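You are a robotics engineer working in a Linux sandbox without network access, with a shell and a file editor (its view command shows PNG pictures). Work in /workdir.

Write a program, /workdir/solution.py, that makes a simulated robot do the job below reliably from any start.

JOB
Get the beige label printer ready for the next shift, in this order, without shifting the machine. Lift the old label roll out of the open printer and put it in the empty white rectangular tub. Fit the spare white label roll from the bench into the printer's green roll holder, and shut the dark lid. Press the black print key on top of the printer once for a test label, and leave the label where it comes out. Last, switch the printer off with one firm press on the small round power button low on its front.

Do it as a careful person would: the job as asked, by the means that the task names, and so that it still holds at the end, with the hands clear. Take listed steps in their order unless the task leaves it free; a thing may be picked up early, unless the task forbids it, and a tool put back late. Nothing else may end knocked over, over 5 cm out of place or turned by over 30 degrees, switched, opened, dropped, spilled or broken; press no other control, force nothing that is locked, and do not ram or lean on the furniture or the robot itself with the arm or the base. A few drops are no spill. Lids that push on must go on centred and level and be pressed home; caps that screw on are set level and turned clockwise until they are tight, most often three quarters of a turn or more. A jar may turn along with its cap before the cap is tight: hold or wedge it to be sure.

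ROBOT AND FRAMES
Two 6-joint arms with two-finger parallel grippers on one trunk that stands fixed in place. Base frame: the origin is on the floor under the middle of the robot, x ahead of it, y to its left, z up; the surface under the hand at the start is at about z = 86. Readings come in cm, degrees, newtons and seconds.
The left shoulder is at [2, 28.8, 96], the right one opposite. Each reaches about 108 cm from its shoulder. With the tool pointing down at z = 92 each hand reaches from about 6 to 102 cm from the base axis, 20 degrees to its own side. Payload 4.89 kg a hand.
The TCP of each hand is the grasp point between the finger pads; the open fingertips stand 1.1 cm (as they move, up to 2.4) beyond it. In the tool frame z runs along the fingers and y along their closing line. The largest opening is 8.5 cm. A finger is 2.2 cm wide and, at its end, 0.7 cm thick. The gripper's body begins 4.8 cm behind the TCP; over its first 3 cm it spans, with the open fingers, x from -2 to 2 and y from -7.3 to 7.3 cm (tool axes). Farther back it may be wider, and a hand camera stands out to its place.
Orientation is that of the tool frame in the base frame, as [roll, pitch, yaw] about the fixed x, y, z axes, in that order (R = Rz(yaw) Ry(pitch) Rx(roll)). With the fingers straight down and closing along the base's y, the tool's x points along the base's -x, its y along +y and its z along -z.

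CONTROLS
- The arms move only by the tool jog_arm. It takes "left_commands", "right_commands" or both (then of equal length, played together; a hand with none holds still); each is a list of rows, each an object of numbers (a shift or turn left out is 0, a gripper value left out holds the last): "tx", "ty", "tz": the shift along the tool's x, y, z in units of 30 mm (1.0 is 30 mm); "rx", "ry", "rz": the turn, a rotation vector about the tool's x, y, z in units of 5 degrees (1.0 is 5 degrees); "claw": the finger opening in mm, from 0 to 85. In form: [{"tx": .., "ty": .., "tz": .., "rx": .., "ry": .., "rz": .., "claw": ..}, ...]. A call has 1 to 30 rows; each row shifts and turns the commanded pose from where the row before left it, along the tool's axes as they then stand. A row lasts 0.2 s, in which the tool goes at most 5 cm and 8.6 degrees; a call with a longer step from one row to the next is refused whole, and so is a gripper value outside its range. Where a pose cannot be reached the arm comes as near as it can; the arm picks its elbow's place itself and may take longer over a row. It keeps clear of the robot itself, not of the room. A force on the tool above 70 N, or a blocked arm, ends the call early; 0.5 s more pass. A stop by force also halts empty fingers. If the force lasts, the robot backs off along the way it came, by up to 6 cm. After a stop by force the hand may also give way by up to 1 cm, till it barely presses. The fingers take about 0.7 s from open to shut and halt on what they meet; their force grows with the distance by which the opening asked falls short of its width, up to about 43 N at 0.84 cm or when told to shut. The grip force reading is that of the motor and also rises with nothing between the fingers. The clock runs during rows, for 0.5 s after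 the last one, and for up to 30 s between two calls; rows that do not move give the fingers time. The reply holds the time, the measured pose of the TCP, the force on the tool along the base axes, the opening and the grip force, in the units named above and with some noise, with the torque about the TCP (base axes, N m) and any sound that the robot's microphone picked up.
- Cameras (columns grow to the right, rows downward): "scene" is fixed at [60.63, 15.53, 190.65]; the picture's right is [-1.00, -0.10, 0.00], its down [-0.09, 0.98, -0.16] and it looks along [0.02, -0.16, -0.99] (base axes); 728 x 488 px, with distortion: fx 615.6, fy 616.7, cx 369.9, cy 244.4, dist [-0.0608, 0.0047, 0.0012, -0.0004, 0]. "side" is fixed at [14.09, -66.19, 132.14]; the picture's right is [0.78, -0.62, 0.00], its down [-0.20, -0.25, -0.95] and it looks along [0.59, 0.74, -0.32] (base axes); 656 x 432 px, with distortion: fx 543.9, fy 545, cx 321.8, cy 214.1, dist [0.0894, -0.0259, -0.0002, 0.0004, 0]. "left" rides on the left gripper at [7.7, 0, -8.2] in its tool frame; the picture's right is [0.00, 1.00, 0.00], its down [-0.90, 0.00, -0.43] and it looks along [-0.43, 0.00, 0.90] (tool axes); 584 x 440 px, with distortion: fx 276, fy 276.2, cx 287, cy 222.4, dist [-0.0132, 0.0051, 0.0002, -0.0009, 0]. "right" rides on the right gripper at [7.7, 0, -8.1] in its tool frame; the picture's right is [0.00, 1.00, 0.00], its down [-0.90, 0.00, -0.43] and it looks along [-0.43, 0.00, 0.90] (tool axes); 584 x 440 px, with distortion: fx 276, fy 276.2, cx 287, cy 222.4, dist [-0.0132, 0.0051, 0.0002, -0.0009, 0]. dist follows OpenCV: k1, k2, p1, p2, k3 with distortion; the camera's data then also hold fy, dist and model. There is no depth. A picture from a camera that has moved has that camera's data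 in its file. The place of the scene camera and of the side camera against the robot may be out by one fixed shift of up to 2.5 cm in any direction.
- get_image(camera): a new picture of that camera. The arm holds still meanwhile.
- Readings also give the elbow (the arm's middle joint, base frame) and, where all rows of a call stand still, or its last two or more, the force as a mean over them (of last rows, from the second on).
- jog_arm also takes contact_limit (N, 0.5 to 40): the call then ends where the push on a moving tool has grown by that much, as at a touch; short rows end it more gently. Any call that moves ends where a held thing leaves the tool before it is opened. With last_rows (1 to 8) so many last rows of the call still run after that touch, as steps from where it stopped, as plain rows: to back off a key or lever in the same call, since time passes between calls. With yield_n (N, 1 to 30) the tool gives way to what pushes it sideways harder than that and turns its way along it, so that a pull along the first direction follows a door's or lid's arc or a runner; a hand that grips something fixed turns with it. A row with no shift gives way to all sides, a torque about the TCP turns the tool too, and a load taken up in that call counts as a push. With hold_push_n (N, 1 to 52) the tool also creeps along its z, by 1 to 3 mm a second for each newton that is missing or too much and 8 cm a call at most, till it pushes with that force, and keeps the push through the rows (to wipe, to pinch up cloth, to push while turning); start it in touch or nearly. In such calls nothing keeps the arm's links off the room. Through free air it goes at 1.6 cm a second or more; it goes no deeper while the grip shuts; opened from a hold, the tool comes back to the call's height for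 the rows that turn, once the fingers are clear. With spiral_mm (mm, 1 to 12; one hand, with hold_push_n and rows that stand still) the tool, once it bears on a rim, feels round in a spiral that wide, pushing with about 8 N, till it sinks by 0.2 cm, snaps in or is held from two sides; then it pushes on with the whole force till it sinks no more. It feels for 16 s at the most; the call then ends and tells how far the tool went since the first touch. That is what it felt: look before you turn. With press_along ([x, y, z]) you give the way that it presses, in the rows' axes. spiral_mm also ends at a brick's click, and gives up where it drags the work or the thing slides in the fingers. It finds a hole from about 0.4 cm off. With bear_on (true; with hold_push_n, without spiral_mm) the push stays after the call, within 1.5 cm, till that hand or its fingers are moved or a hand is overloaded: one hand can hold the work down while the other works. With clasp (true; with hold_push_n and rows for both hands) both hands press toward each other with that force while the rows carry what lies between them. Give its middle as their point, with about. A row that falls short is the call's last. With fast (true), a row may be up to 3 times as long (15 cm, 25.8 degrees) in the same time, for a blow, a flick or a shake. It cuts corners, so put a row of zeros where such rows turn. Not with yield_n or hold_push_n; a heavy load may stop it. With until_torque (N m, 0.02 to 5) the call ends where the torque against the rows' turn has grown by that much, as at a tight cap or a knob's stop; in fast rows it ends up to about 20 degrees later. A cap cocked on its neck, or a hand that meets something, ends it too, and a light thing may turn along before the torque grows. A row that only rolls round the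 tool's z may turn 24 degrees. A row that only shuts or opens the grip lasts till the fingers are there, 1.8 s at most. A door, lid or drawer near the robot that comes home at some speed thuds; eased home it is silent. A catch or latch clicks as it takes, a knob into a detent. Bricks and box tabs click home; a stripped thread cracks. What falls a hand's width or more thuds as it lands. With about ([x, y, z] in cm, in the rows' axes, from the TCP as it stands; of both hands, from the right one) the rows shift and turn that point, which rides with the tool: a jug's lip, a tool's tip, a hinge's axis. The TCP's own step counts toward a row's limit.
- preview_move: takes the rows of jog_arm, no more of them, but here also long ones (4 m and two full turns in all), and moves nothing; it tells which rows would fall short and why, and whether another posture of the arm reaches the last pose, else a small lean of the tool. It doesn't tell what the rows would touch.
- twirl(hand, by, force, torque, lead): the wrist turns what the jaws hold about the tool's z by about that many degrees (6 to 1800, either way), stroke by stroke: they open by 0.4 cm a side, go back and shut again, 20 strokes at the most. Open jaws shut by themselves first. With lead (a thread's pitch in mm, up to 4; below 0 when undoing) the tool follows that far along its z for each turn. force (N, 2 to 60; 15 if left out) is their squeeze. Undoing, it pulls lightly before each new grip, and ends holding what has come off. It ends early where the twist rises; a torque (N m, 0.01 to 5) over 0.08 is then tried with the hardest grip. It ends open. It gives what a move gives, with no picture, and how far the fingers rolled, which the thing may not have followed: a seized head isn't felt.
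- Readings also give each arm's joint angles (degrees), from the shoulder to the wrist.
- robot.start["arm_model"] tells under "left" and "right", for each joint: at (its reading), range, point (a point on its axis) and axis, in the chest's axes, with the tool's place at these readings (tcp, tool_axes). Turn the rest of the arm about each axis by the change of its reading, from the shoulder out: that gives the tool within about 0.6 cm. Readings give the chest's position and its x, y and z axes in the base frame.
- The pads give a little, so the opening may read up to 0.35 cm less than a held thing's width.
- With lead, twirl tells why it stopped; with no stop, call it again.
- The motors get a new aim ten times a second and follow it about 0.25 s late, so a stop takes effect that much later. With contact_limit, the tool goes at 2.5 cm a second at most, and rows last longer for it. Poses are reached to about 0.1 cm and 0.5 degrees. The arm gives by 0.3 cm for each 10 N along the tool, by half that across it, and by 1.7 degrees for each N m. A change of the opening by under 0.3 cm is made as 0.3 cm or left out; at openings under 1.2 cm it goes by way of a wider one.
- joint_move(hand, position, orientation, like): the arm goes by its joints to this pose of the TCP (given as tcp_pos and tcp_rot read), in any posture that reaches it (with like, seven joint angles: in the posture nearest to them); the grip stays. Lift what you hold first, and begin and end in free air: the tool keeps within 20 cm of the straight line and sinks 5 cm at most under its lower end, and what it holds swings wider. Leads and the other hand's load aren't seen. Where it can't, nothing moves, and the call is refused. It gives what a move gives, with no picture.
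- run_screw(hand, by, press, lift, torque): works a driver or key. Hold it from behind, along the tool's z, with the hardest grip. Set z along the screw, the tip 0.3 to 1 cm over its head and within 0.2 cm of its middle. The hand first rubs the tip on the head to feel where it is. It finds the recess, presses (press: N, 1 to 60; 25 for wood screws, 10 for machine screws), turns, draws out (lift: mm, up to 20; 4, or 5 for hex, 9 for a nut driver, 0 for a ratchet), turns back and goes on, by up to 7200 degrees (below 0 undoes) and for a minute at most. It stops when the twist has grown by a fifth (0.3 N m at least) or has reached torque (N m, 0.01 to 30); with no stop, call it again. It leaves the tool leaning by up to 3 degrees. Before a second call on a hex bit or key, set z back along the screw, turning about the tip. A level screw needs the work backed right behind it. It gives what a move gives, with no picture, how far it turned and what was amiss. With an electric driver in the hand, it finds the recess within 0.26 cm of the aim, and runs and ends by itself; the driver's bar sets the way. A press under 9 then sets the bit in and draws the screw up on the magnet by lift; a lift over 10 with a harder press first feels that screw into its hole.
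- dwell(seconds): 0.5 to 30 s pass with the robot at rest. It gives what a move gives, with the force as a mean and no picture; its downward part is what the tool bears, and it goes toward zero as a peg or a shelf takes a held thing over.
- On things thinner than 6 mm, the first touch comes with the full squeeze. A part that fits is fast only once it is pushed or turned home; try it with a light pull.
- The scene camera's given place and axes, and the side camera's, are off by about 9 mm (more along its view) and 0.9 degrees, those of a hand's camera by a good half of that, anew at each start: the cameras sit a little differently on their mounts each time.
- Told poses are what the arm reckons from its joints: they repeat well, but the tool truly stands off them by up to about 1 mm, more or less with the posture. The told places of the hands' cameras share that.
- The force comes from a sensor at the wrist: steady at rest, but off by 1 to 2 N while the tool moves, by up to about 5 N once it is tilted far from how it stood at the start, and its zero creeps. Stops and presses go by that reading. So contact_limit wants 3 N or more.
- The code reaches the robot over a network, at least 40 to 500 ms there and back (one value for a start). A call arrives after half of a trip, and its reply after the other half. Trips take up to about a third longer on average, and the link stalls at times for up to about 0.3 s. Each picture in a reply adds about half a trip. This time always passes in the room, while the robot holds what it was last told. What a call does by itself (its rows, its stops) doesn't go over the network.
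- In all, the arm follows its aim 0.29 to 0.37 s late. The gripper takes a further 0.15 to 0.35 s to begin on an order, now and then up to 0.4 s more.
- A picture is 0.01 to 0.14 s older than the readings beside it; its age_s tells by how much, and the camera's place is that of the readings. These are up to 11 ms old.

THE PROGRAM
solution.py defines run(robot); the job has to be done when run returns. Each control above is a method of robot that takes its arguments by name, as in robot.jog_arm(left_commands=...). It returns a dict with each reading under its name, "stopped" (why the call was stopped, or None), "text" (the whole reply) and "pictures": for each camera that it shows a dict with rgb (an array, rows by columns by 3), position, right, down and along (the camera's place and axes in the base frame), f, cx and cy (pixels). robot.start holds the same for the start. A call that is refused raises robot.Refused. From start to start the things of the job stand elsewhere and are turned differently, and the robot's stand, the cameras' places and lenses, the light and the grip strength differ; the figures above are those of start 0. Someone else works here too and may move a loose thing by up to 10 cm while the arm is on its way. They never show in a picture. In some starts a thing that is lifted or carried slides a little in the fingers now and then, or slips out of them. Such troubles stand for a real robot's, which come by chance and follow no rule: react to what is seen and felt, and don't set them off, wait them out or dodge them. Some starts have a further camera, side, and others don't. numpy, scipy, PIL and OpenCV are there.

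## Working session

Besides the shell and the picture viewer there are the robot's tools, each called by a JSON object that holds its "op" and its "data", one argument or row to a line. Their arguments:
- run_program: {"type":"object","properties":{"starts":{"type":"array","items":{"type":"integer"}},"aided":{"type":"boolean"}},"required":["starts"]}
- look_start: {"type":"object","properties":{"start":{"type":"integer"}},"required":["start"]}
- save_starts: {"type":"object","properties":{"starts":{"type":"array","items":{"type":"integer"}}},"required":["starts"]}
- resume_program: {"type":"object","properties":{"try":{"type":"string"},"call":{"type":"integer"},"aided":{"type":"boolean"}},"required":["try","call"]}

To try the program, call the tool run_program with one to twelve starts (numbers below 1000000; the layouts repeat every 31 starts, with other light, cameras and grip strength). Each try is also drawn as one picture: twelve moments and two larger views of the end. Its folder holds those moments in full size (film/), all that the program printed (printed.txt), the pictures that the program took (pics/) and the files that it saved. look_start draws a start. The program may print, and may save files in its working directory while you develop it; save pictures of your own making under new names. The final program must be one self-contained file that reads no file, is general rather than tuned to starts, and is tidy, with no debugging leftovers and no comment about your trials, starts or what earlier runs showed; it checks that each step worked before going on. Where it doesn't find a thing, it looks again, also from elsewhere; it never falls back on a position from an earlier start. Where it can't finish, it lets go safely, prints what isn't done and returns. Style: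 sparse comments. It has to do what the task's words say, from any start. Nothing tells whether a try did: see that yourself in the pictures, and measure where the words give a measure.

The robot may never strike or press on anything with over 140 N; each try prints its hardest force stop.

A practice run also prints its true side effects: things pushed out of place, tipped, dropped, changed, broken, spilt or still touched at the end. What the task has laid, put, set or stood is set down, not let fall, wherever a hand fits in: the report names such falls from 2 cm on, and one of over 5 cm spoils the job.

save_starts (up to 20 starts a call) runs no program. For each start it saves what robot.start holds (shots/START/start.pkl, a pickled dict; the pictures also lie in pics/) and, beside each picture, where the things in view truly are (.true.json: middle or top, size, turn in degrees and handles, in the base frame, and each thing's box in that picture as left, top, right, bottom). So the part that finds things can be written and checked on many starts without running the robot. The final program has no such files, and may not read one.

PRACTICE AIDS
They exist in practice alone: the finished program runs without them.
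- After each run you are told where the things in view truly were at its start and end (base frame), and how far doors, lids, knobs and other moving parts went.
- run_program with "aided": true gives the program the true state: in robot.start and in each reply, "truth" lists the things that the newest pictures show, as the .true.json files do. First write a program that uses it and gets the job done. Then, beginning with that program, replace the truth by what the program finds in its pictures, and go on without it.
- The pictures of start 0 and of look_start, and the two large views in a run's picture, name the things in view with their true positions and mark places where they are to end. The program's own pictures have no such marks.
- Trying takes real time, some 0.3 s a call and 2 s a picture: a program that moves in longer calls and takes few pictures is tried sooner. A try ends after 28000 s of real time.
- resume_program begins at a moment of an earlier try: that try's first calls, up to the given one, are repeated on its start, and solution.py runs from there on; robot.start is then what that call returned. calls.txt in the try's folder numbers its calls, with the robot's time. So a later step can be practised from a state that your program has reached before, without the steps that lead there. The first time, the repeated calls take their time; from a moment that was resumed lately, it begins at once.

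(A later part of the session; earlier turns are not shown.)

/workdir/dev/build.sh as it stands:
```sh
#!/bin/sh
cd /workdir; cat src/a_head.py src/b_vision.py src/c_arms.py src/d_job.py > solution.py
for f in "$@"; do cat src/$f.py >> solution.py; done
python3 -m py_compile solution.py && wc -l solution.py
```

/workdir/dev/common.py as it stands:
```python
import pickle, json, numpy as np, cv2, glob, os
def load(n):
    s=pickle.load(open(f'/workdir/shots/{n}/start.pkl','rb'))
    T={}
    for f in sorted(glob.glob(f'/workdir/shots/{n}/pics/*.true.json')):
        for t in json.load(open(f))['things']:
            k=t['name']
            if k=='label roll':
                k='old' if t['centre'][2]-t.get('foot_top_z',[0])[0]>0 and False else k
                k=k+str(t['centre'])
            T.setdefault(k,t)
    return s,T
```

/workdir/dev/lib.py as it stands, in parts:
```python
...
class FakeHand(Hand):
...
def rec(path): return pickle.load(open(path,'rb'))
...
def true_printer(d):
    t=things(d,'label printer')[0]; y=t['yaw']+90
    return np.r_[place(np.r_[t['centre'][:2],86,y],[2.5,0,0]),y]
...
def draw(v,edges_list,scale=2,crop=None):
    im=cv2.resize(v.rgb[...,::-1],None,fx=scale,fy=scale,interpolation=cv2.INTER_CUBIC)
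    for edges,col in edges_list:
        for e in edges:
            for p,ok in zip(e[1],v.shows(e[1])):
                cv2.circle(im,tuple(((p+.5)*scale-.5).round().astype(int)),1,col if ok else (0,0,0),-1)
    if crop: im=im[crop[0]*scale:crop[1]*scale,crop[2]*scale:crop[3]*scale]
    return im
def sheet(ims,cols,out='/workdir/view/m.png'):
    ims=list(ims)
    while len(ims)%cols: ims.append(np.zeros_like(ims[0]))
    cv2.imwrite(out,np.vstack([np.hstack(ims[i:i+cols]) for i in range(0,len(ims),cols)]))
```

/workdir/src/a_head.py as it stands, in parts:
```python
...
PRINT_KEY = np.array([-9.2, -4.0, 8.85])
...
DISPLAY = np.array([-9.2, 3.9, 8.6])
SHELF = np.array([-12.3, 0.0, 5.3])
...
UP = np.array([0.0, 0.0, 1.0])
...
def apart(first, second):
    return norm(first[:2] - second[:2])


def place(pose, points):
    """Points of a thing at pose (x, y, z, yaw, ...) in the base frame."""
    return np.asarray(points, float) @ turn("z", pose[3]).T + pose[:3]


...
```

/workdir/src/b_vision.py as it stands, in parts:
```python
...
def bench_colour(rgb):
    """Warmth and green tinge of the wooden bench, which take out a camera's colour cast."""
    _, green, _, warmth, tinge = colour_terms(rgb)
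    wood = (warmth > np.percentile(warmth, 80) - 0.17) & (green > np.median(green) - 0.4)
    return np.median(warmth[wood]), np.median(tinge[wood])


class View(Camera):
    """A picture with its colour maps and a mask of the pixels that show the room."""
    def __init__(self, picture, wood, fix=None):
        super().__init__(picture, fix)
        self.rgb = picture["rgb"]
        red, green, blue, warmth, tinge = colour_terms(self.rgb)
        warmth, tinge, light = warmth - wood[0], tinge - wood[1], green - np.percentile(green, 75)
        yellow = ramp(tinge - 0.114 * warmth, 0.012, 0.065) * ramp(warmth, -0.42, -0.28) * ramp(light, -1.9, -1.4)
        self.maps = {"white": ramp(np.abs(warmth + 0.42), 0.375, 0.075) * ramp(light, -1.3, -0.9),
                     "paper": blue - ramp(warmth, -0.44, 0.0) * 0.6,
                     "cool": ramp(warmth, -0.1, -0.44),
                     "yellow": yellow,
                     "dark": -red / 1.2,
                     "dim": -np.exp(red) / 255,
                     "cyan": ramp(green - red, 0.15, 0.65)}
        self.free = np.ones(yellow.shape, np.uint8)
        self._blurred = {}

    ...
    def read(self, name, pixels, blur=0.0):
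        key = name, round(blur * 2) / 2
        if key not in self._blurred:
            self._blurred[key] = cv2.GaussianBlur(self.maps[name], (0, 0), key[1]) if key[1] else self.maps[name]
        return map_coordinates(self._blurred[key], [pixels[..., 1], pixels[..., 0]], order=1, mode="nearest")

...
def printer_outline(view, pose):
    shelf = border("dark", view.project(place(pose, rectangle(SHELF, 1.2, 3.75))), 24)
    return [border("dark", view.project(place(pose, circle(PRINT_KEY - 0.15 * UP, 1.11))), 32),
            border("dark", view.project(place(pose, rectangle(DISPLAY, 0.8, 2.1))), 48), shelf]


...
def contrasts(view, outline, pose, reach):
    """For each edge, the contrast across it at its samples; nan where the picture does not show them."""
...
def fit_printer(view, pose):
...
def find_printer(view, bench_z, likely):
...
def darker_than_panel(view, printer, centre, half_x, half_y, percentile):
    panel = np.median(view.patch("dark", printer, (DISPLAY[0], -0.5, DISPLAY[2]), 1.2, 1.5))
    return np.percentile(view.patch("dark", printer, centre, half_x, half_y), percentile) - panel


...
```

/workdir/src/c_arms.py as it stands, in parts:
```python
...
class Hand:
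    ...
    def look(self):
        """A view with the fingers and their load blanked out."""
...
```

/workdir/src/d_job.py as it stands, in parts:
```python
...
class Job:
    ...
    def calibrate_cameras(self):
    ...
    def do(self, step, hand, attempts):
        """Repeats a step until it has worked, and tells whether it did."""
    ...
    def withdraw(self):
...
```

```bash
cd /workdir && cat src/d_job.py
```

```text
# ---------------------------------------------------------------- ways to hold a roll

def roll_in_fingers(tilt):
    """Where a roll lies in the tool frame when the fingertips stay clear of the holder's side plates."""
    height = 1.45 + 1.1 * np.sin(np.radians(abs(tilt)))
    return np.array([0.0, 0.0, fingertip(ROLL_WIDTH)]) - height * UP @ tool(0, tilt)


def grasps(roll):
    """Pairs of tool axes and load: by the roll's two faces, or round its middle."""
    yaw, lean = np.degrees(np.arctan2(-roll[3], roll[4])), np.degrees(np.arcsin(np.clip(roll[5], -1, 1)))
    frame = turn("xz", [lean, yaw])
    spins = range(0, 360, 20) if abs(lean) > 80 else range(-24, 25, 6)
    for flip in (0, 180):
        for tilt in (-20, -10, 0, 10, 17, 24, 30):
            yield frame @ tool(flip, tilt), Load(roll_in_fingers(tilt), tool(0, tilt).T, ROLL_WIDTH)
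        for spin, tilt in itertools.product(spins, range(-55, 36, 10)):
            axes, own = frame @ turn("y", spin) @ tool(flip + 90, tilt), tool(90, tilt).T
            for along, aside in itertools.product((0.0, -1.5, 1.5), (0.0, -0.25, 0.25)):
                yield axes, Load(np.array([0, aside, 0.4]) + along * own[:, 1], own, 2 * ROLL_RADIUS)


def approach(axes):
    """The steepest way up that open fingers can take without brushing what lies between them."""
    way = UP - axes[2, 1] * axes[:, 1]
    return way / norm(way)


# ---------------------------------------------------------------- the job

def known(*poses):
    return [pose for pose in poses if pose is not None]


class Job:
    def __init__(self, robot):
        self.robot, self.readings = robot, dict(robot.start)
        self.left, self.right = (Hand(robot, name, self.readings) for name in ("left", "right"))
        self.bench_z = NOMINAL_BENCH_Z
        self.printer = self.tub = self.old = self.spare = self.last_place = None
        self.lid_start = LID_OPEN + 10

    # ---- getting about

    def clearance(self, points, position, axes):
        """How far points that ride with the tool stay from the bench, the tub and the printer with its lid open."""
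        points = position + points @ axes.T
        if self.printer is None:
            return points[:, 2].min() - (self.bench_z + OVER_LID - 4.0)
        own = local(self.printer, points)
        lid = (-LID_LENGTH - 0.5, BODY[0, 1], 0), (0, BODY[1, 1], LID_THICKNESS)
        distances = [own[:, 2], np.maximum(box_distance(own, *BODY), -box_distance(own, *BAY)),
                     box_distance(np.c_[own[:, 0], np.abs(own[:, 1]), own[:, 2]], *SIDE_PLATE), box_distance(own, *PLATEN),
                     box_distance(own, SHELF - (1.2, 3.75, 1.0), SHELF + (1.2, 3.75, 0.2)),
                     box_distance((own - HINGE) @ turn("y", LID_OPEN), *lid)]
        if self.tub is not None:
            own, inner = local(self.tub, points), TUB_HALF - TUB_WALL
            distances.append(np.maximum(box_distance(own, np.r_[-TUB_HALF, 0], np.r_[TUB_HALF, TUB_HEIGHT]),
                                        -box_distance(own, np.r_[-inner, TUB_FLOOR], np.r_[inner, 2 * TUB_HEIGHT])))
        return np.min(distances)

    def over_bay(self, position):
        return self.printer is not None and box_distance(local(self.printer, position)[:2], *BAY[:, :2]) < 0

    def in_front(self, point, x):
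        """The point, drawn forward to at most x in the printer's frame."""
        return point - max(local(self.printer, point)[0] - x, 0) * turn("z", self.printer[3])[:, 0]

    def above(self, points, position, axes):
        """The pose at travelling height over a pose, drawn forward where the open lid overhangs it."""
        top = np.r_[position[:2], max(position[2], self.bench_z + (OVER_LID if self.printer is None else TRAVEL_HEIGHT))]
        if self.printer is None or top[2] < position[2] + 0.5:
            return top, axes
        tops = [top - shift * turn("z", self.printer[3])[:, 0] for shift in range(5)]
        return max(tops, key=lambda point: min(self.clearance(points, point, axes), 0.7)), axes

    def travel(self, hand, position, axes):
        """Up, across and down again; a roll leaves the bay over its side wall rather than over the keys."""
        points = gripper_points(hand.width)
        start, goal = self.above(points, *hand.pose), self.above(points, position, axes)
        way = [start, goal]
        if hand.load and self.over_bay(start[0]) and not self.over_bay(position):
            beside = local(self.printer, start[0])[0], np.copysign(9.0, local(self.printer, position)[1]), TRAVEL_HEIGHT
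            way.insert(1, (place(self.printer, beside), start[1]))
        if self.printer is not None and min(self.clearance(points, *pose) for pose in between(start, way, 2, 10)[1:] or way) < 0.3:
            way = [start, *[(self.in_front(point, -13), turned) for point, turned in (start, goal)], goal]
        hand.move(*way, (position, axes), step=2.0 if hand.load else 3.5)

    def park(self, hand):
        position = np.array([40.0, hand.shoulder[1], self.bench_z + 30])
        if norm(hand.pose[0] - position) > 1:
            self.travel(hand, position, tool())

    def other(self, hand):
        return self.right if hand is self.left else self.left

    def clear_away(self, hand):
        if hand.load:
            self.lay_aside(hand)
        self.park(hand)

    # ---- looking

    def calibrate_cameras(self):
        hands = self.left, self.right
        for x in (56.0, 50.0, 62.0):
            pictures = {hand: [] for hand in hands}
            for yaw, tilt, aside in ((0, -10, 0), (40, 8, -7), (0, 32, -9), (0, 32, 9), (-40, 8, 7)):
                axes = tool(yaw, tilt)
                positions = [viewpoint(np.array([x, y + aside, self.bench_z]), axes, 30) for y in (14, -22)]
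                rows = [rows_along(hand.pose, [(position, axes)], 3.5) for hand, position in zip(hands, positions)]
                left, right = (part + [STILL] * (max(map(len, rows)) + 2 - len(part)) for part in rows)
                self.readings.update(self.robot.jog_arm(left_commands=left[:30], right_commands=right[:30]))
                for hand in hands:
                    pictures[hand].append(hand.picture())
            for hand in hands:
                hand.wood = np.median([bench_colour(p["rgb"][:int(p["cy"])]) for p in pictures[hand]], axis=0)
                if hand.fix is None:
                    hand.fix = calibrate(pictures[hand], self.bench_z, hand.width)
            if all(hand.fix is not None for hand in hands):
                self.bench_z = np.mean([hand.fix[6] for hand in hands])
                return
        raise Trouble("the hand cameras could not be calibrated")

    def look_at(self, hand, point, distance, yaw=0.0, leans=(0,)):
        """Views of a point, one for each sideways lean of the hand; none if it is out of reach."""
        views, points = [], gripper_points(hand.width)
        for lean in leans:
            for farther, tilt in itertools.product((0, 7, 14), (5, 11, 18, 30, 42)):
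                axes = turn("xz", [lean, yaw]) @ tool(0, tilt)
                position = viewpoint(point, axes, distance + farther)
                position[2] = max(position[2], self.bench_z + TRAVEL_HEIGHT)
                if self.clearance(points, position, axes) > 1.5 and hand.reaches((position, axes)):
                    self.travel(hand, position, axes)
                    views.append(hand.look())
                    break
            else:
                return []
        return views

    def hints(self, finder, pictures):
        found = [f for name in ("scene", "side") if name in pictures
                 for f in finder([View(pictures[name], bench_colour(pictures[name]["rgb"]))])[:2]]
        return [f.pose for f in found if f.score > HINT_SCORE]

    def places_to_look(self, hand, finder, guesses):
        yield from guesses or self.hints(finder, self.robot.start["pictures"])
        if not hand.load:
            self.park(hand)
        yield from self.hints(finder, self.robot.get_image(camera="scene")["pictures"])
        for x, y in itertools.product((55, 78), (28, 5, -18, -40)):
            yield np.array([x, y, self.bench_z, 0.0])

    def seek(self, name, hand, finder, least_score, guesses, look):
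        """A thing's pose from close by: at a guess, where the fixed cameras suggest, or anywhere on the bench."""
        for spot in self.places_to_look(hand, finder, guesses):
            for _ in range(3):
                views = look(spot)
                found = [f for f in finder(views) if f.score > least_score] if views else []
                if not found:
                    break
                if apart(found[0].pose, spot) < 4:
                    return found[0].pose, views
                spot = found[0].pose
        raise OutOfReach(f"the {name} is not to be seen")

    def seek_printer(self, hand):
        def finder(views):
            return find_printer(views[0], self.bench_z, known(self.printer))

        def look(spot):
            return self.look_at(hand, place(spot, (-6.5, 0, DISPLAY[2])), 20, spot[3])

        self.printer, views = self.seek("printer", hand, finder, PRINTER_SCORE, known(self.printer), look)
        return views[0]

    def seek_tub(self, hand):
        def finder(views):
            return [f for f in find_tub(views[0], self.bench_z, known(self.tub))
                    if box_distance(local(self.printer, f.pose)[:2], *BODY[:, :2]) > 2]

        def look(spot):
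            return self.look_at(hand, spot[:3] + (3.0 if hand.load else 0.0, 0.0, 2.0), 26)

        self.tub, _ = self.seek("tub", hand, finder, TUB_SCORE, known(self.tub), look)

    def seek_roll(self, hand, guess, other):
        """A roll's middle and axis; `other` is where the second roll was last seen."""
        def finder(views):
            return [f for f in find_rolls(views, self.bench_z, [self.seat()]) if apart(f.pose, other) > 11]

        def look(spot):
            return self.look_at(hand, np.r_[spot[:2], self.bench_z + 5], 23, leans=(-20, 20))

        roll, _ = self.seek("roll", hand, finder, ROLL_SCORE, known(self.last_place, guess), look)
        self.last_place = None
        if self.seated(roll):
            return self.seat()
        if abs(roll[5]) < 0.12 and roll[2] < self.bench_z + ROLL_RADIUS + 0.6:
            return np.r_[roll[:2], self.bench_z + ROLL_RADIUS, unit(roll[3:5]), 0.0]
        return roll

    def seat(self):
        return np.r_[place(self.printer, HOLDER), turn("z", self.printer[3])[:, 1]]

    def seated(self, roll):
        return norm(roll[:3] - self.seat()[:3]) < 1.0 and abs(roll[3:] @ self.seat()[3:]) > 0.98

    def in_tub(self, roll):
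        own = local(self.tub, roll)
        return (np.abs(own[:2]) < TUB_HALF - 2.5).all() and own[2] < TUB_FLOOR + ROLL_RADIUS + 1.0

    # ---- handling a roll

    def choose(self, hand, centre, options):
        """The handiest of the pairs (axes, load) that is clear of things and in reach with a roll at `centre`."""
        def rank(option):
            axes, load = option
            return hand.awkwardness(centre, axes) + (load.width != ROLL_WIDTH) * (40 + 10 * norm(load.centre))

        options = sorted((option for option in options if option[0][2, 2] < -0.5), key=rank)
        points, too_far = {width: gripper_points(opening) for width, opening in OPENINGS.items()}, []
        for margin, (axes, load) in itertools.product((0.4, 0.05), options):
            position, parts = centre - axes @ load.centre, points[load.width]
            if any(axes[:, 2] @ way > 0.999 for way in too_far) or self.clearance(parts, position, axes) < margin:
                continue
            hover = position + HOVER * approach(axes), axes
            top = self.above(parts, *hover)
            if min(self.clearance(parts, *pose) for pose in (hover, top)) < margin:
                continue
            if hand.reaches(top, hover, (position, axes)):
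                return position, axes, load
            too_far.append(axes[:, 2])
        if too_far:
            raise OutOfReach(f"the {hand.name} hand cannot reach")
        return None

    def nudge(self, hand, roll):
        """Draws a roll by its top toward the middle of the bay, or away from the printer."""
        offset = (self.seat()[:3] - roll[:3]) * (1, 1, 0)
        offset = unit(offset) * (np.clip(norm(offset), 1.0, 2.5) if self.over_bay(roll) else -2.5)
        axes = tool(self.printer[3], 25)
        height = ROLL_RADIUS * norm(roll[3:5]) + ROLL_WIDTH / 2 * abs(roll[5])
        top = touching(roll[:3] + height * UP - 0.6 * offset, -UP, axes)
        if not hand.reaches((top + 3 * UP, axes), (top + 2 * offset, axes)):
            raise OutOfReach(f"the {hand.name} hand cannot reach")
        hand.grip(0)
        self.travel(hand, top + 1.5 * UP, axes)
        if hand.feel(top - 2.0 * UP, 0.2, 3):
            hand.play(rows_along(hand.pose, [(hand.pose[0] + 1.6 * offset, axes)], 0.3) + [STILL], hold_push_n=4)
        hand.shift(4 * UP)

    def pick(self, hand, roll):
        chosen = self.choose(hand, roll[:3], grasps(roll))
        if chosen is None:
            self.nudge(hand, roll)
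            raise Trouble("the fingers had no room round the roll")
        position, axes, load = chosen
        start = position + HOVER * approach(axes)
        hand.grip(OPENINGS[load.width])
        self.travel(hand, start, axes)
        if not self.over_bay(roll):
            seen = fit_roll([hand.look()], roll[None], np.array([1, 1, 0, 0, 0, 0]), (0.6, 0.35, 0.2, 0.1))
            if seen.score < 0.8 * ROLL_SCORE or apart(seen.pose, roll) > 0.7:
                raise Trouble("the roll is not where it was")
        if not hand.feel(position, 0.5, 6):
            hand.grip(0)
        if abs(hand.width - load.width) > 0.45:
            hand.grip(OPENINGS[load.width])
            hand.move((start, axes), step=1.0)
            raise Trouble("the fingers did not close on the roll")
        hand.load = load
        hand.shift(3 * approach(axes), step=0.5, contact_limit=9)

    def set_down(self, hand, centre, yaws):
        """Lays the held roll down by touch, with its middle at `centre` and its axis across one of the yaws."""
        load = hand.load
        options = [(turn("yz", [spin, yaw]) @ load.axes.T, load) for yaw in yaws for spin in range(-28, 29, 7)]
        chosen = self.choose(hand, centre, options)
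        if chosen is None:
            raise Trouble("there is no room to set the roll down")
        position, axes, _ = chosen
        self.travel(hand, position + (HOVER + 1.5) * UP, axes)
        if not hand.feel(position + 0.7 * UP, 0.4, 6):
            hand.feel(position - 1.0 * UP, 0.1, 4)
        if hand.pose[0][2] > position[2] + 2.2:
            hand.shift(2 * UP, step=1.0)
            raise Trouble("the roll met something on its way down")
        hand.grip(OPENINGS[load.width])
        hand.shift(HOVER * approach(axes), step=1.0)
        self.last_place = centre

    def lay_aside(self, hand):
        """Lays the held roll on bare bench in front of the printer."""
        near = place(self.printer, (-25, 0, 0))
        for view in self.look_at(hand, near + (5, 0, 0), 30):
            spot, room = bare_place(view, near)
            if room > 5.5:
                return self.set_down(hand, spot + ROLL_RADIUS * UP, (0, 180))
        raise Trouble("there is no room on the bench")

    # ---- the steps; each can be begun again from where it went wrong

    def survey(self, hand):
        self.seek_printer(hand)
        self.old = self.seat()
        self.spare = self.seek_roll(hand, None, self.old)

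    def remove_old_roll(self, hand):
        if not hand.load:
            self.seek_tub(hand)
            self.seek_printer(hand)
            self.old = self.seek_roll(hand, self.old, self.spare)
            self.pick(hand, self.old)
        self.seek_tub(hand)
        self.set_down(hand, self.tub[:3] + (TUB_FLOOR + ROLL_RADIUS) * UP, self.tub[3] + np.arange(0, 360, 90))
        self.old = self.seek_roll(hand, None, self.spare)
        self.seek_tub(hand)
        if not self.in_tub(self.old):
            raise Trouble("the old roll does not lie in the tub")

    def fit_spare_roll(self, hand):
        if not hand.load:
            self.seek_printer(hand)
            self.spare = self.seek_roll(hand, self.spare, self.old)
            self.pick(hand, self.spare)
        if hand.load.width != ROLL_WIDTH:
            self.lay_aside(hand)
            return self.fit_spare_roll(hand)
        self.set_down(hand, self.seat()[:3], self.printer[3] + np.array([0, 180]))
        self.spare = self.seek_roll(hand, None, self.old)
        if not self.seated(self.spare):
            raise Trouble("the spare roll does not sit in the holder")

    def shut_lid(self, hand):
        hand.grip(0)
        self.seek_printer(hand)
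        axes = tool(self.printer[3], 40)
        edge = [HINGE + turn("y", angle) @ (-LID_LENGTH, 0, LID_THICKNESS) for angle in np.arange(self.lid_start, 15, -4)]
        arc = [(point - axes @ (1.1, 0, 0.4), axes) for point in place(self.printer, edge)]
        over = arc[0][0] + 4.5 * UP, axes
        if not hand.reaches(over, arc[0]):
            raise OutOfReach(f"the {hand.name} hand cannot reach behind the lid")
        self.travel(hand, *over)
        self.lid_start = min(self.lid_start + 12, 112)
        hand.move(*arc, step=1.2, contact_limit=12)
        shut = touching(place(self.printer, HINGE + (-13, 0, LID_THICKNESS)), -UP, axes)
        touched = hand.feel(shut + 0.6 * UP, 0.4, 8) or hand.feel(shut - 0.6 * UP, 0.1, 6)
        height = hand.pose[0][2] - shut[2]
        hand.shift(3 * UP)
        if not touched or abs(height) > 0.5 or not lid_covers_bay(self.seek_printer(hand), self.printer):
            raise Trouble("the lid did not come down")

    def press(self, hand, position, direction):
        """One even stroke onto a key and off again."""
        axes = hand.pose[1]
        hand.move((position - 0.7 * direction, axes), contact_limit=6)
        stroke = rows_along(hand.pose, [(position + 0.6 * direction, axes)], 0.06)
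        back = rows_along((position, axes), [(position - 1.2 * direction, axes)], 0.4)
        hand.play(stroke + back, contact_limit=5, last_rows=len(back))
        self.readings.update(self.robot.dwell(seconds=2))

    def print_label(self, hand):
        hand.grip(0)
        if label_is_out(self.seek_printer(hand), self.printer):
            return
        axes = tool(self.printer[3], 12)
        position = touching(place(self.printer, PRINT_KEY), -UP, axes)
        self.travel(hand, position + 2 * UP, axes)
        self.press(hand, position, -UP)
        if not label_is_out(self.seek_printer(hand), self.printer):
            raise Trouble("no test label came out")

    def switch_off(self, hand):
        hand.grip(0)
        if not display_is_lit(self.seek_printer(hand), self.printer):
            return
        frame = turn("z", self.printer[3])
        axes = tool(self.printer[3] + 45, 50, 70)
        position = touching(place(self.printer, POWER_KEY), frame[:, 0], axes)
        way = [(position + frame @ offset, axes) for offset in ((-10, -6, 12), (-5, -3, 3), (-1.2, 0, 0))]
        self.travel(hand, *way[0])
        try:
            hand.move(*way[1:], contact_limit=6)
            self.press(hand, position, frame[:, 0])
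        finally:
            hand.move(*way[1::-1])
        if display_is_lit(self.seek_printer(hand), self.printer):
            raise Trouble("the display is still lit")

    def do(self, step, hand, attempts):
        """Repeats a step until it has worked, and tells whether it did."""
        for _ in range(attempts):
            try:
                self.clear_away(self.other(hand))
                step(hand)
                return True
            except (Trouble, self.robot.Refused) as trouble:
                print(f"Trouble: {trouble}.")
                if isinstance(trouble, Slip):
                    self.last_place = hand.pose[0]
                    hand.grip(OPENINGS[ROLL_WIDTH])
                if isinstance(trouble, OutOfReach):
                    hand = self.other(hand)
        return False

    def withdraw(self):
        for hand in sorted((self.left, self.right), key=lambda h: -h.pose[0][0]):
            with suppress(Trouble, self.robot.Refused):
                self.clear_away(hand)
            with suppress(Trouble, self.robot.Refused):
                if hand.load:
                    hand.feel(np.r_[hand.pose[0][:2], self.bench_z], 0.4, 5)
                    hand.grip(8.5)
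                self.park(hand)


def run(robot):
    job = Job(robot)
    steps = [("find the printer and the spare roll", job.survey, job.left, 4),
             ("put the old roll in the tub", job.remove_old_roll, job.right, 10),
             ("fit the spare roll", job.fit_spare_roll, job.left, 10),
             ("shut the lid", job.shut_lid, job.left, 4),
             ("print a test label", job.print_label, job.left, 3),
             ("switch the printer off", job.switch_off, job.left, 3)]
    job.calibrate_cameras()
    while steps and job.do(*steps[0][1:]):
        steps.pop(0)
    job.withdraw()
    print("Not done: " + "; ".join(step[0] for step in steps) if steps else "The printer is ready and switched off.")
```

```bash
cd /workdir && cat src/z_debug.py; cat dev/lib.py; cat dev/t18.py; cat dev/t11.py
```

```text
# ================= development wrapper (not part of the final file)
import pickle as _pickle, time as _time, traceback as _tb, random as _random, zlib as _zlib
np.set_printoptions(suppress=True, precision=2, linewidth=200)
_L = open("log.txt", "w")
_S = {"truth": [], "n": 0, "step": "", "calls": 0, "drops": {}, "carry": False}
def _log(*a):
    print(*a, file=_L, flush=True)
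def _tr():
    now = [f"{t['name'][-4:]} {t.get('centre', t.get('top'))} {t.get('yaw')}" for t in _S["truth"] if t["name"] in ("label roll", "label printer") or t["name"] == "sorting tub" and "top" in t]
    new = [x for x in now if x not in _S.get("old", [])]; _S["old"] = now
    return "; ".join(new)
class _Robot:
    def __init__(s, r): s._r = r; s.start = r.start; s.Refused = r.Refused
    def __getattr__(s, k):
        f = getattr(s._r, k)
        def g(**kw):
            h = "left" if "left_commands" in kw else "right"
            if k == "jog_arm" and _S["carry"] and _S["drops"].get(_S["step"]):
                rows = kw[h + "_commands"]; d = np.cumsum([3 * norm([r.get(a, 0) for a in ("tx", "ty", "tz")]) for r in rows])
                left = _S["drops"][_S["step"]][0]
                if d[-1] > left:
                    i = int(np.searchsorted(d, left)); _S["drops"][_S["step"]].pop(0)
                    rows = [dict(r) for r in rows[:i + 3]]; rows[i]["claw"] = 85.0
                    r = f(**{h + "_commands": rows}); _S["calls"] += 1
                    _log("  DROP at", r[h + "_tcp_pos"], r.get("heard", "")); kw = {h + "_commands": [{"claw": 0.0}]}
                else: _S["drops"][_S["step"]][0] -= d[-1]
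            r = f(**kw); _S["calls"] += 1
            if "truth" in r: _S["truth"] = r["truth"]
            if k == "jog_arm":
                o = {a: b for a, b in kw.items() if "commands" not in a}
                if o or r["stopped"] or r.get("heard") or "claw" in kw[h + "_commands"][0]:
                    _log(f"  #{_S['calls']} t{r['t']} {h} {len(kw[h+'_commands'])} {list(o.values())} -> {r[h+'_tcp_pos']} F{r[h+'_ft_force']} w{r[h+'_gripper_width']} {str(r['stopped'] or '')[:50]} {r.get('heard','')}")
            return r
        return g
_pic = Hand.picture
def _picture(self):
    p = _pic(self); _S["n"] += 1; j = _S["job"]
    name = f"v{_S['n']:02d}"
    if self.fix is not None:
        _pickle.dump(dict(pic=p, truth=_S["truth"], pose=self.pose, width=self.width, fix=self.fix, wood=self.wood, load=self.load and tuple(self.load), hand=self.name, step=_S["step"], bench=j.bench_z, printer=j.printer, tub=j.tub, what=_S.get("what")), open(name + ".pkl", "wb"))
        _log(f" {name} #{_S['calls']} {self.name} {self.pose[0]} | {_tr()}")
    return p
Hand.picture = _picture
_depth = [0]
def _wrap(owner, name, show):
    f = getattr(owner, name) if isinstance(owner, type) else owner[name]
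    def g(*a, **k):
        _depth[0] += not isinstance(owner, type)
        try: r = f(*a, **k)
        finally: _depth[0] -= not isinstance(owner, type)
        if not _depth[0]:
            s = show(r, *a)
            if s is not None: _log(f"   {name}: {s}")
        return r
    if isinstance(owner, type): setattr(owner, name, g)
    else: owner[name] = g
_f = lambda f: f"{np.round(f.pose, 2)} s{f.score:.2f}"
for _n in ("find_printer", "find_tub", "find_rolls"):
    _wrap(globals(), _n, lambda r, *a: " | ".join([_f(f) for f in r[:1]] + [_f(f) for f in r[1:] if apart(f.pose, r[0].pose) > 2][:1]))
_wrap(globals(), "fit_roll", lambda r, *a: _f(r))
_wrap(globals(), "darker_than_panel", lambda r, *a: f"{a[-1]} {r:.2f}")
_wrap(globals(), "bare_place", lambda r, *a: r)
_wrap(globals(), "calibrate", lambda r, *a: r)
_wrap(Job, "choose", lambda r, *a: r and f"{r[0]} z{r[1][:, 2]} y{r[1][:, 1]} {r[2].centre} {r[2].width}")
def _travel(self, hand, *a, f=Job.travel):
    _S["carry"] = bool(hand.load)
    try: return f(self, hand, *a)
    finally: _S["carry"] = False
Job.travel = _travel
def _look_at(self, hand, point, *a, f=Job.look_at, **k):
    _S["what"] = ("pair" if "leans" in k else "one", _S["n"] + 1, point); return f(self, hand, point, *a, **k)
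Job.look_at = _look_at
def _step(name):
    f = getattr(Job, name)
    def g(self, *a):
        _S["step"], _S["job"] = (_S["step"] if name in ("nudge", "lay_aside") else name), self; _log("==", name, "t", self.readings["t"], "call", _S["calls"])
        try: return f(self, *a)
        except Trouble as e:
            _log("   !!", e); raise
    setattr(Job, name, g)
for _n in ("calibrate_cameras", "nudge", "lay_aside", "survey", "remove_old_roll", "fit_spare_roll", "shut_lid", "print_label", "switch_off"): _step(_n)
_run = run
def run(robot):
    t0 = _time.time()
    _S["rng"] = _random.Random(_zlib.crc32(repr(robot.start["left_tcp_pos"]).encode()) + globals().get("_SEED", 0))
    if "_plan" in globals(): _plan()
    try: _run(_Robot(robot))
    except Exception:
        _log(_tb.format_exc()); print(_tb.format_exc()[-90:])
        robot = _Robot(robot); robot.dwell(seconds=2); _S["job"].left.picture(); _S["job"].right.picture(); robot.get_image(camera="scene"); _log(_tr())
    _log("real time", _time.time() - t0, "cpu", _time.process_time())
import sys,time,pickle,glob,json,os
exec(open('/workdir/src/a_head.py').read()+open('/workdir/src/b_vision.py').read()+open('/workdir/src/c_arms.py').read()+open('/workdir/src/d_job.py').read())
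np.set_printoptions(suppress=True,precision=2,linewidth=200)
class FakeHand(Hand):
    def __init__(s,d): s.d=d; s.fix,s.wood,s.load,s.name=d['fix'],d['wood'],(Load(*d['load']) if isinstance(d['load'],tuple) else None),d['hand']
    pose=property(lambda s:s.d['pose']); width=property(lambda s:s.d['width'])
    def picture(s): return s.d['pic']
def rec(path): return pickle.load(open(path,'rb'))
def things(d,name): return [t for t in d['truth'] if t['name']==name]
def true_rolls(d): return [np.r_[t['centre'],t['yaw']+90,0.] for t in things(d,'label roll')]
def true_printer(d):
    t=things(d,'label printer')[0]; y=t['yaw']+90
    return np.r_[place(np.r_[t['centre'][:2],86,y],[2.5,0,0]),y]
def true_tub(d):
    t=[t for t in things(d,'sorting tub')][-1]
    return np.r_[t.get('centre',t.get('top'))[:2],86,t['yaw']]
def draw(v,edges_list,scale=2,crop=None):
    im=cv2.resize(v.rgb[...,::-1],None,fx=scale,fy=scale,interpolation=cv2.INTER_CUBIC)
    for edges,col in edges_list:
        for e in edges:
            for p,ok in zip(e[1],v.shows(e[1])):
                cv2.circle(im,tuple(((p+.5)*scale-.5).round().astype(int)),1,col if ok else (0,0,0),-1)
    if crop: im=im[crop[0]*scale:crop[1]*scale,crop[2]*scale:crop[3]*scale]
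    return im
def sheet(ims,cols,out='/workdir/view/m.png'):
    ims=list(ims)
    while len(ims)%cols: ims.append(np.zeros_like(ims[0]))
    cv2.imwrite(out,np.vstack([np.hstack(ims[i:i+cols]) for i in range(0,len(ims),cols)]))
exec(open('dev/lib.py').read())
for r in sorted(glob.glob('runs/01[34]_*')):
    F=sorted(glob.glob(r+'/v*.pkl'))
    if len(F)<26 or 'start12' in r: continue
    o=[]
    for f in F[-5:]:
        d=rec(f); d['load']=None; v=FakeHand(d).look()
        P=find_printer(v,d['bench'],[true_printer(d)+(.2,.2,0,0)])[0]; p=P.pose
        o.append(f"{P.score:.2f} l{darker_than_panel(v,p,(-1.5,0,10.2),3,3,30):5.2f} s{darker_than_panel(v,p,SHELF+.5*UP,.7,2.2,40):5.2f} d{darker_than_panel(v,p,DISPLAY,.55,1.7,10):5.2f}")
    print(f'{r[10:]:7s}',' | '.join([o[0],o[1],o[3],o[4]]))
exec(open('dev/lib.py').read())
ims=[]
for r in sys.argv[1:]:
    F=sorted(glob.glob(f'runs/{r}/v*.pkl'))
    for f in F[-5:]:
        d=rec(f); ims.append(d['pic']['rgb'][20:300,130:460,::-1])
sheet(ims,5)
```

```bash
cd /workdir && cat > dev/t19.py <<'E'
exec(open('dev/lib.py').read())
ims=[]
for r in ['013_start1','013_start2','014_start16','014_start5']:
    F=sorted(glob.glob(f'runs/{r}/v*.pkl'))
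    d=rec(F[-1]); d['load']=None; v=FakeHand(d).look()
    P=true_printer(d)
    f=fit_printer(v,P)
    print(r,P,f, d['printer'])
    for p in (P,f.pose):
        c=contrasts(v,printer_outline,p,.15)
        print([np.round(np.nanpercentile(e,[10,35,60]),2) for e in c])
    ims.append(draw(v,[(printer_outline(v,P),(0,255,0)),(printer_outline(v,f.pose),(0,0,255))],2,(60,300,150,430)))
sheet(ims,2)
E
python3 dev/t19.py
```

```text
Traceback (most recent call last):
  File "/workdir/dev/t19.py", line 8, in <module>
    print(r,P,f, d['printer'])
                 ~^^^^^^^^^^^
KeyError: 'printer'
```

View /workdir/view/m.png

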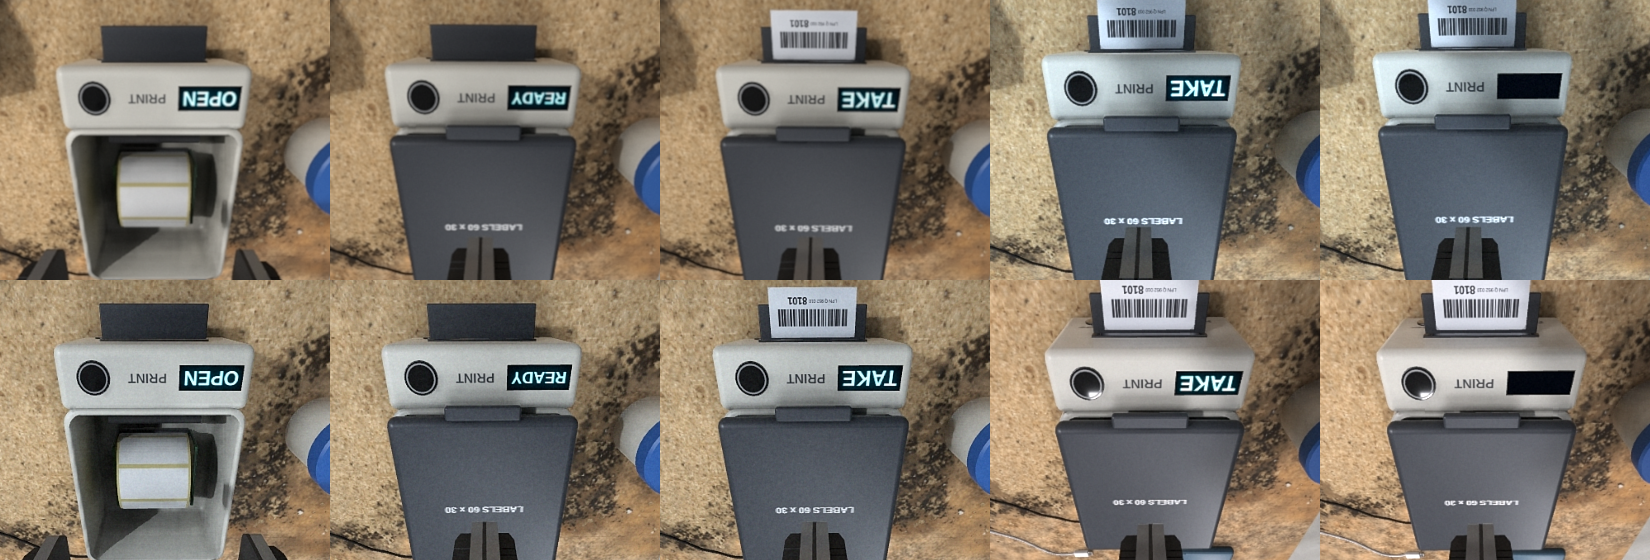

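```bash
cd /workdir && sed -i "s/, d\['printer'\])/)/" dev/t19.py && python3 dev/t19.py
```

```text
013_start1 [79.7 15.  86.   0. ] Found(pose=array([79.78, 15.04, 86.  , -0.23]), score=np.float32(0.47225264))
[array([0.1 , 0.27, 0.37]), array([0.37, 0.39, 1.  ]), array([-0.16, -0.1 ,  0.03])]
[array([0.28, 0.47, 0.64]), array([0.09, 0.93, 1.  ]), array([-0.03,  0.19,  0.27])]
013_start2 [84.7 10.  86.   0. ] Found(pose=array([84.96, 10.09, 86.  ,  1.97]), score=np.float32(0.026497463))
[array([-0.07,  0.28,  0.39]), array([-0.06,  0.27,  0.33]), array([-0.17, -0.08,  0.05])]
[array([-0.05, -0.  ,  0.08]), array([0.63, 1.  , 1.  ]), array([-0.01,  0.03,  0.09])]
014_start16 [84.7 10.  86.   0. ] Found(pose=array([84.78,  9.97, 86.  , -0.12]), score=np.float32(0.57102793))
[array([0.09, 0.54, 0.7 ]), array([-0.01,  0.36,  0.93]), array([-0.23, -0.11,  0.04])]
[array([0.13, 0.57, 0.84]), array([0.03, 1.  , 1.  ]), array([-0.05,  0.01,  0.11])]
014_start5 [79.7 10.  86.   0. ] Found(pose=array([79.75, 10.02, 86.  , -0.1 ]), score=np.float32(0.6640161))
[array([0.31, 0.49, 0.6 ]), array([0.02, 0.52, 1.  ]), array([-0.08,  0.23,  0.47])]
[array([0.62, 0.66, 0.79]), array([-0.03,  1.  ,  1.  ]), array([-0.12,  0.31,  0.39])]
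```

View /workdir/view/m.png

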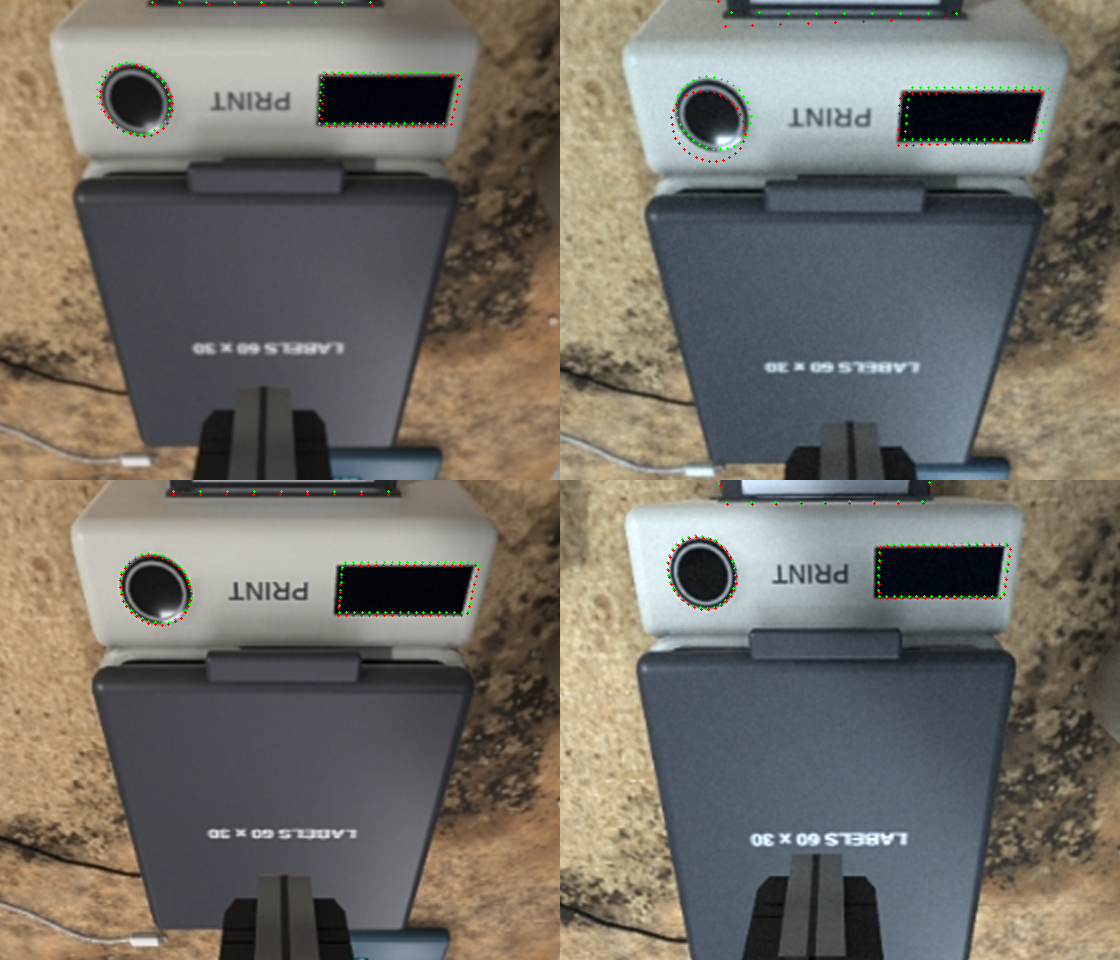

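```bash
cd /workdir && nproc && cat > dev/t20.py <<'E'
exec(open('dev/lib.py').read())
from multiprocessing import Pool
def job(a):
    f,off=a
    d=rec(f); d['load']=None; v=FakeHand(d).look()
    P=true_printer(d)
    red=cv2.GaussianBlur(v.rgb[...,0].astype(np.float32),(0,0),0.7)
    v.maps['dark']=-np.log(red+off[0]*np.percentile(red,75))/off[1] if off else v.maps['dark']
    rng=np.random.default_rng(len(f))
    F=find_printer(v,d['bench'],[P+np.r_[rng.normal(size=2)*.15,0,0]])
    p=F[0].pose
    k=place(p,PRINT_KEY)-place(P,PRINT_KEY); h=p[:2]-P[:2]
    other=max([x.score for x in F if apart(x.pose,P)>1.5]+[0])
    return [F[0].score,other,*k[:2],*h,p[3],darker_than_panel(v,p,(-1.5,0,10.2),3,3,30),darker_than_panel(v,p,SHELF+.5*UP,.7,2.2,40),darker_than_panel(v,p,DISPLAY,.55,1.7,10)]
fs=[]
for r in sorted(glob.glob('runs/01[34]_*')):
    F=sorted(glob.glob(r+'/v*.pkl'))
    if len(F)<26 or 'start12' in r: continue
    fs.append(F[-5:])
with Pool(4) as p:
  for off in [None,(0.2,1.0),(0.5,0.7),(1.0,0.5)]:
    R=np.array(p.map(job,[(f,off) for F in fs for f in F])).reshape(len(fs),5,-1)
    print(off)
    print(' min score',R[...,0].min(0),'max other',R[...,1].max(0))
    print(' key err max',np.abs(R[...,2:4]).max((0,2)),'holder err max',np.abs(R[...,4:6]).max((0,2)),'rms',np.sqrt((R[...,4:6]**2).mean((0,2))))
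    print(' lid',R[:,0,7].max(),R[:,1:,7].min(),'label',R[:,:2,8].min(),R[:,2:,8].max(),'disp',R[:,:4,9].max(),R[:,4,9].min())
E
time python3 dev/t20.py
```

```text
2
None
 min score [0.43 0.45 0.4  0.42 0.02] max other [0.03 0.04 0.03 0.08 0.12]
 key err max [ 0.19  0.18  0.17  0.21 32.46] holder err max [ 0.23  0.23  0.22  0.22 40.1 ] rms [ 0.09  0.09  0.08  0.09 13.12]
 lid 0.03140449523925781 -0.4625396728515625 label 0.923274040222168 0.4190797805786133 disp 0.05429220199584961 0.3054511547088623
(0.2, 1.0)
 min score [0.43 0.42 0.4  0.41 0.03] max other [0.06 0.02 0.05 0.06 0.08]
 key err max [ 0.2   0.21  0.18  0.2  32.02] holder err max [ 0.26  0.26  0.23  0.22 21.12] rms [0.09 0.09 0.09 0.1  5.45]
 lid 0.03377580642700195 0.3753652572631836 label 0.8537359237670898 0.41884517669677734 disp 0.05600118637084961 0.3032054901123047
(0.5, 0.7)
 min score [0.47 0.47 0.45 0.47 0.48] max other [0.03 0.02 0.05 0.06 0.1 ]
 key err max [0.2  0.2  0.17 0.2  0.17] holder err max [0.25 0.24 0.22 0.21 0.19] rms [0.09 0.08 0.08 0.1  0.1 ]
 lid 0.03939008712768555 0.38811492919921875 label 0.8668451309204102 0.3172111511230469 disp 0.0629892349243164 1.3333568572998047
(1.0, 0.5)
 min score [0.47 0.48 0.46 0.49 0.51] max other [0.03 0.02 0.03 0.05 0.09]
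 key err max [0.2  0.2  0.17 0.2  0.17] holder err max [0.24 0.23 0.22 0.22 0.19] rms [0.09 0.08 0.08 0.1  0.1 ]
 lid 0.040314674377441406 0.37764453887939453 label 0.824676513671875 0.30475616455078125 disp 0.06719017028808594 1.1622304916381836
real	2m49.164s
user	5m30.483s
sys	0m3.570s
```

```bash
cd /workdir && python3 - <<'E'
s=open('src/b_vision.py').read()
s=s.replace('''"dark": -red / 1.2,''','''"dark": -np.logaddexp(red, np.percentile(red, 75) - 0.3) / 0.6,''')
open('src/b_vision.py','w').write(s)
E
cat dev/ev1.py; cat dev/ev2.py; ls shots | wc -l; ls shots | tr '\n' ' '; ls shots/0 shots/0/pics
```

```text
import sys,time; sys.path.insert(0,'dev')
from common import load
exec(open('src/a_head.py').read()+open('src/b_vision.py').read())
np.set_printoptions(suppress=True,precision=1,linewidth=200)
for n in map(int,sys.argv[1:]):
    s,T=load(n); p=s['pictures']['scene']; t0=time.time()
    w=bench_colour(p['rgb']); v=View(p,w); o=f'{n} {w[0]:.2f} '
    pr=np.array(T['label printer']['centre'])+[2.5,0,0]; tub=T['sorting tub']
    roll=[t for t in T.values() if t['name']=='label roll' and t['centre'][2]<90][0]['centre']
    for fn,c,yaw,per in ((find_printer,pr,0,360),(find_tub,tub['top'],tub['yaw'],180),(find_rolls,roll,0,180)):
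        F=fn(v,86.)
        good=[f for f in F if np.hypot(*(f.pose[:2]-c[:2]))<4.5]; bad=[f for f in F if np.hypot(*(f.pose[:2]-c[:2]))>=4.5]
        o+='| '+(f"{good[0].pose[:2]-c[:2]} {wrap(good[0].pose[3]-yaw,per):.0f} s{good[0].score:.2f}" if good else 'MISS')+(f" bad {bad[0].score:.2f} {bad[0].pose[:2].round()}" if bad else '')
    print(o,f'{time.time()-t0:.1f}s',flush=True)
import sys; sys.path.insert(0,'dev')
from common import load
exec(open('dev/lib.py').read())
from multiprocessing import Pool
cv2.setNumThreads(1)
def one(n):
    s,T=load(n); o=f'{n:2d}'
    c=np.array([t for t in T.values() if t['name']=='label roll' and t['centre'][2]<90][0]['centre']); old=c+(17.4,-16,0)
    for cam in ('scene','side'):
        if cam not in s['pictures']: continue
        p=s['pictures'][cam]; F=[f for f in find_rolls([View(p,bench_colour(p['rgb']))],86.) if apart(f.pose,old)>11]
        good=[f for f in F if apart(f.pose,c)<8]; bad=[f for f in F if apart(f.pose,c)>=8]
        o+=f' |{cam[:2]} '+(f"{apart(good[0].pose,c):.0f} s{good[0].score:.2f}" if good else 'MISS')+(f" bad {bad[0].score:.2f}" if bad else '')
    return o
with Pool(2) as P: O=P.map(one,range(40))
for i in range(0,40,2): print(f'{O[i]:55s}{O[i+1]}')
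40
0 1 10 11 12 13 14 15 16 17 18 19 2 20 21 22 23 24 25 26 27 28 29 3 30 31 32 33 34 35 36 37 38 39 4 5 6 7 8 9 shots/0:
pics
start.pkl

shots/0/pics:
000_left.json
000_left.png
000_left.true.json
000_right.json
000_right.png
000_right.true.json
000_scene.json
000_scene.png
000_scene.true.json
000_side.json
000_side.png
000_side.true.json
```

```bash
cd /workdir && cat > dev/ev1.py <<'E'
import sys; sys.path.insert(0,'dev')
from common import load
exec(open('dev/lib.py').read())
from multiprocessing import Pool
cv2.setNumThreads(1)
def one(n):
    s,T=load(n); p=s['pictures']['scene']; v=View(p,bench_colour(p['rgb'])); o=f'{n:2d} '
    pr=np.array(T['label printer']['centre'])+[2.5,0,0]; tub=T['sorting tub']
    roll=np.array([t for t in T.values() if t['name']=='label roll' and t['centre'][2]<90][0]['centre'])
    for fn,c in ((find_printer,pr),(find_tub,np.array(tub['top'])),(find_rolls,roll)):
        F=fn([v],86.,[]) if fn is find_rolls else fn(v,86.,[])
        if fn is find_rolls: F=[f for f in F if apart(f.pose,pr)>11]
        good=[f for f in F if apart(f.pose,c)<5]; bad=[f for f in F if apart(f.pose,c)>=5]
        o+='|'+(f"{good[0].score:.2f}" if good else 'MISS')+(f" b{bad[0].score:.2f}" if bad else '      ')
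    return o
with Pool(2) as P: O=P.map(one,range(40))
for i in range(0,40,2): print(f'{O[i]:45s}{O[i+1]}')
E
time python3 dev/ev1.py
```

```text
 0 |0.42 b0.04|0.68 b0.01|0.55 b0.18          1 |0.49 b0.03|0.51 b0.13|0.53 b0.46
 2 |0.42 b0.02|0.64 b0.00|0.54 b0.48          3 |0.47 b0.02|0.60 b0.18|0.55 b0.28
 4 |0.51 b0.06|0.13 b0.00|0.47 b0.23          5 |0.49 b0.03|0.74 b0.00|0.58 b0.32
 6 |0.49 b0.03|0.56 b0.14|0.51 b0.47          7 |0.49 b0.02|0.51 b0.02|0.50 b0.41
 8 |0.52 b0.12|0.00 b0.00|0.47 b0.29          9 |0.47 b0.03|0.58 b0.19|0.51 b0.51
10 |0.46 b0.04|0.55 b0.10|0.52 b0.28         11 |0.40 b0.06|0.80 b0.00|0.47 b0.28
12 |0.47 b0.05|0.59 b0.00|0.41 b0.27         13 |0.21 b0.06|0.42 b0.00|0.49 b0.27
14 |0.56 b0.05|0.20 b0.00|0.51 b0.29         15 |0.55 b0.05|0.59 b0.00|0.54 b0.23
16 |0.61 b0.07|0.15 b0.02|0.43 b0.31         17 |0.47 b0.02|0.64 b0.00|0.51 b0.35
18 |0.53 b0.03|0.71 b0.00|0.56 b0.43         19 |0.64 b0.09|0.54 b0.00|0.55 b0.26
20 |0.53 b0.05|0.49 b0.00|0.57 b0.37         21 |0.49 b0.04|0.09 b0.00|0.46 b0.27
22 |0.64 b0.05|0.79 b0.06|0.53 b0.43         23 |0.45 b0.00|0.64 b0.01|0.53 b0.17
24 |0.47 b0.07|0.18 b0.12|0.50 b0.29         25 |0.50 b0.07|0.68 b0.00|0.43 b0.50
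26 |0.66 b0.04|0.35 b0.00|0.48 b0.46         27 |0.55 b0.05|0.70 b0.04|0.52 b0.28
28 |0.55 b0.02|0.67 b0.02|0.46 b0.21         29 |0.48 b0.06|0.69 b0.00|0.52 b0.22
30 |0.40 b0.03|0.25 b0.07|0.48 b0.28         31 |0.46 b0.03|0.64 b0.01|0.54 b0.41
32 |0.43 b0.04|0.70 b0.12|0.52 b0.30         33 |0.53 b0.02|0.03 b0.00|0.44 b0.26
34 |0.46 b0.05|0.49 b0.06|0.48 b0.21         35 |0.46 b0.04|0.58 b0.00|0.37 b0.24
36 |0.57 b0.06|0.87 b0.00|0.48 b0.28         37 |0.46 b0.02|0.70 b0.01|0.46 b0.34
38 |0.48 b0.03|0.55 b0.00|0.54 b0.27         39 |0.51 b0.05|0.59 b0.04|0.46 b0.24
real	1m16.457s
user	2m10.537s
sys	0m1.018s
```

```bash
cd /workdir && python3 - <<'E'
s=open('src/d_job.py').read()
s=s.replace('''    job.calibrate_cameras()
    while steps and job.do(*steps[0][1:]):
        steps.pop(0)
    job.withdraw()
''','''    try:
        job.calibrate_cameras()
        while steps and job.do(*steps[0][1:]):
            steps.pop(0)
    except (Trouble, robot.Refused) as trouble:
        print(f"Trouble: {trouble}.")
    job.withdraw()
''')
open('src/d_job.py','w').write(s)
E
dev/build.sh z_debug
```

```text
1156 solution.py
```

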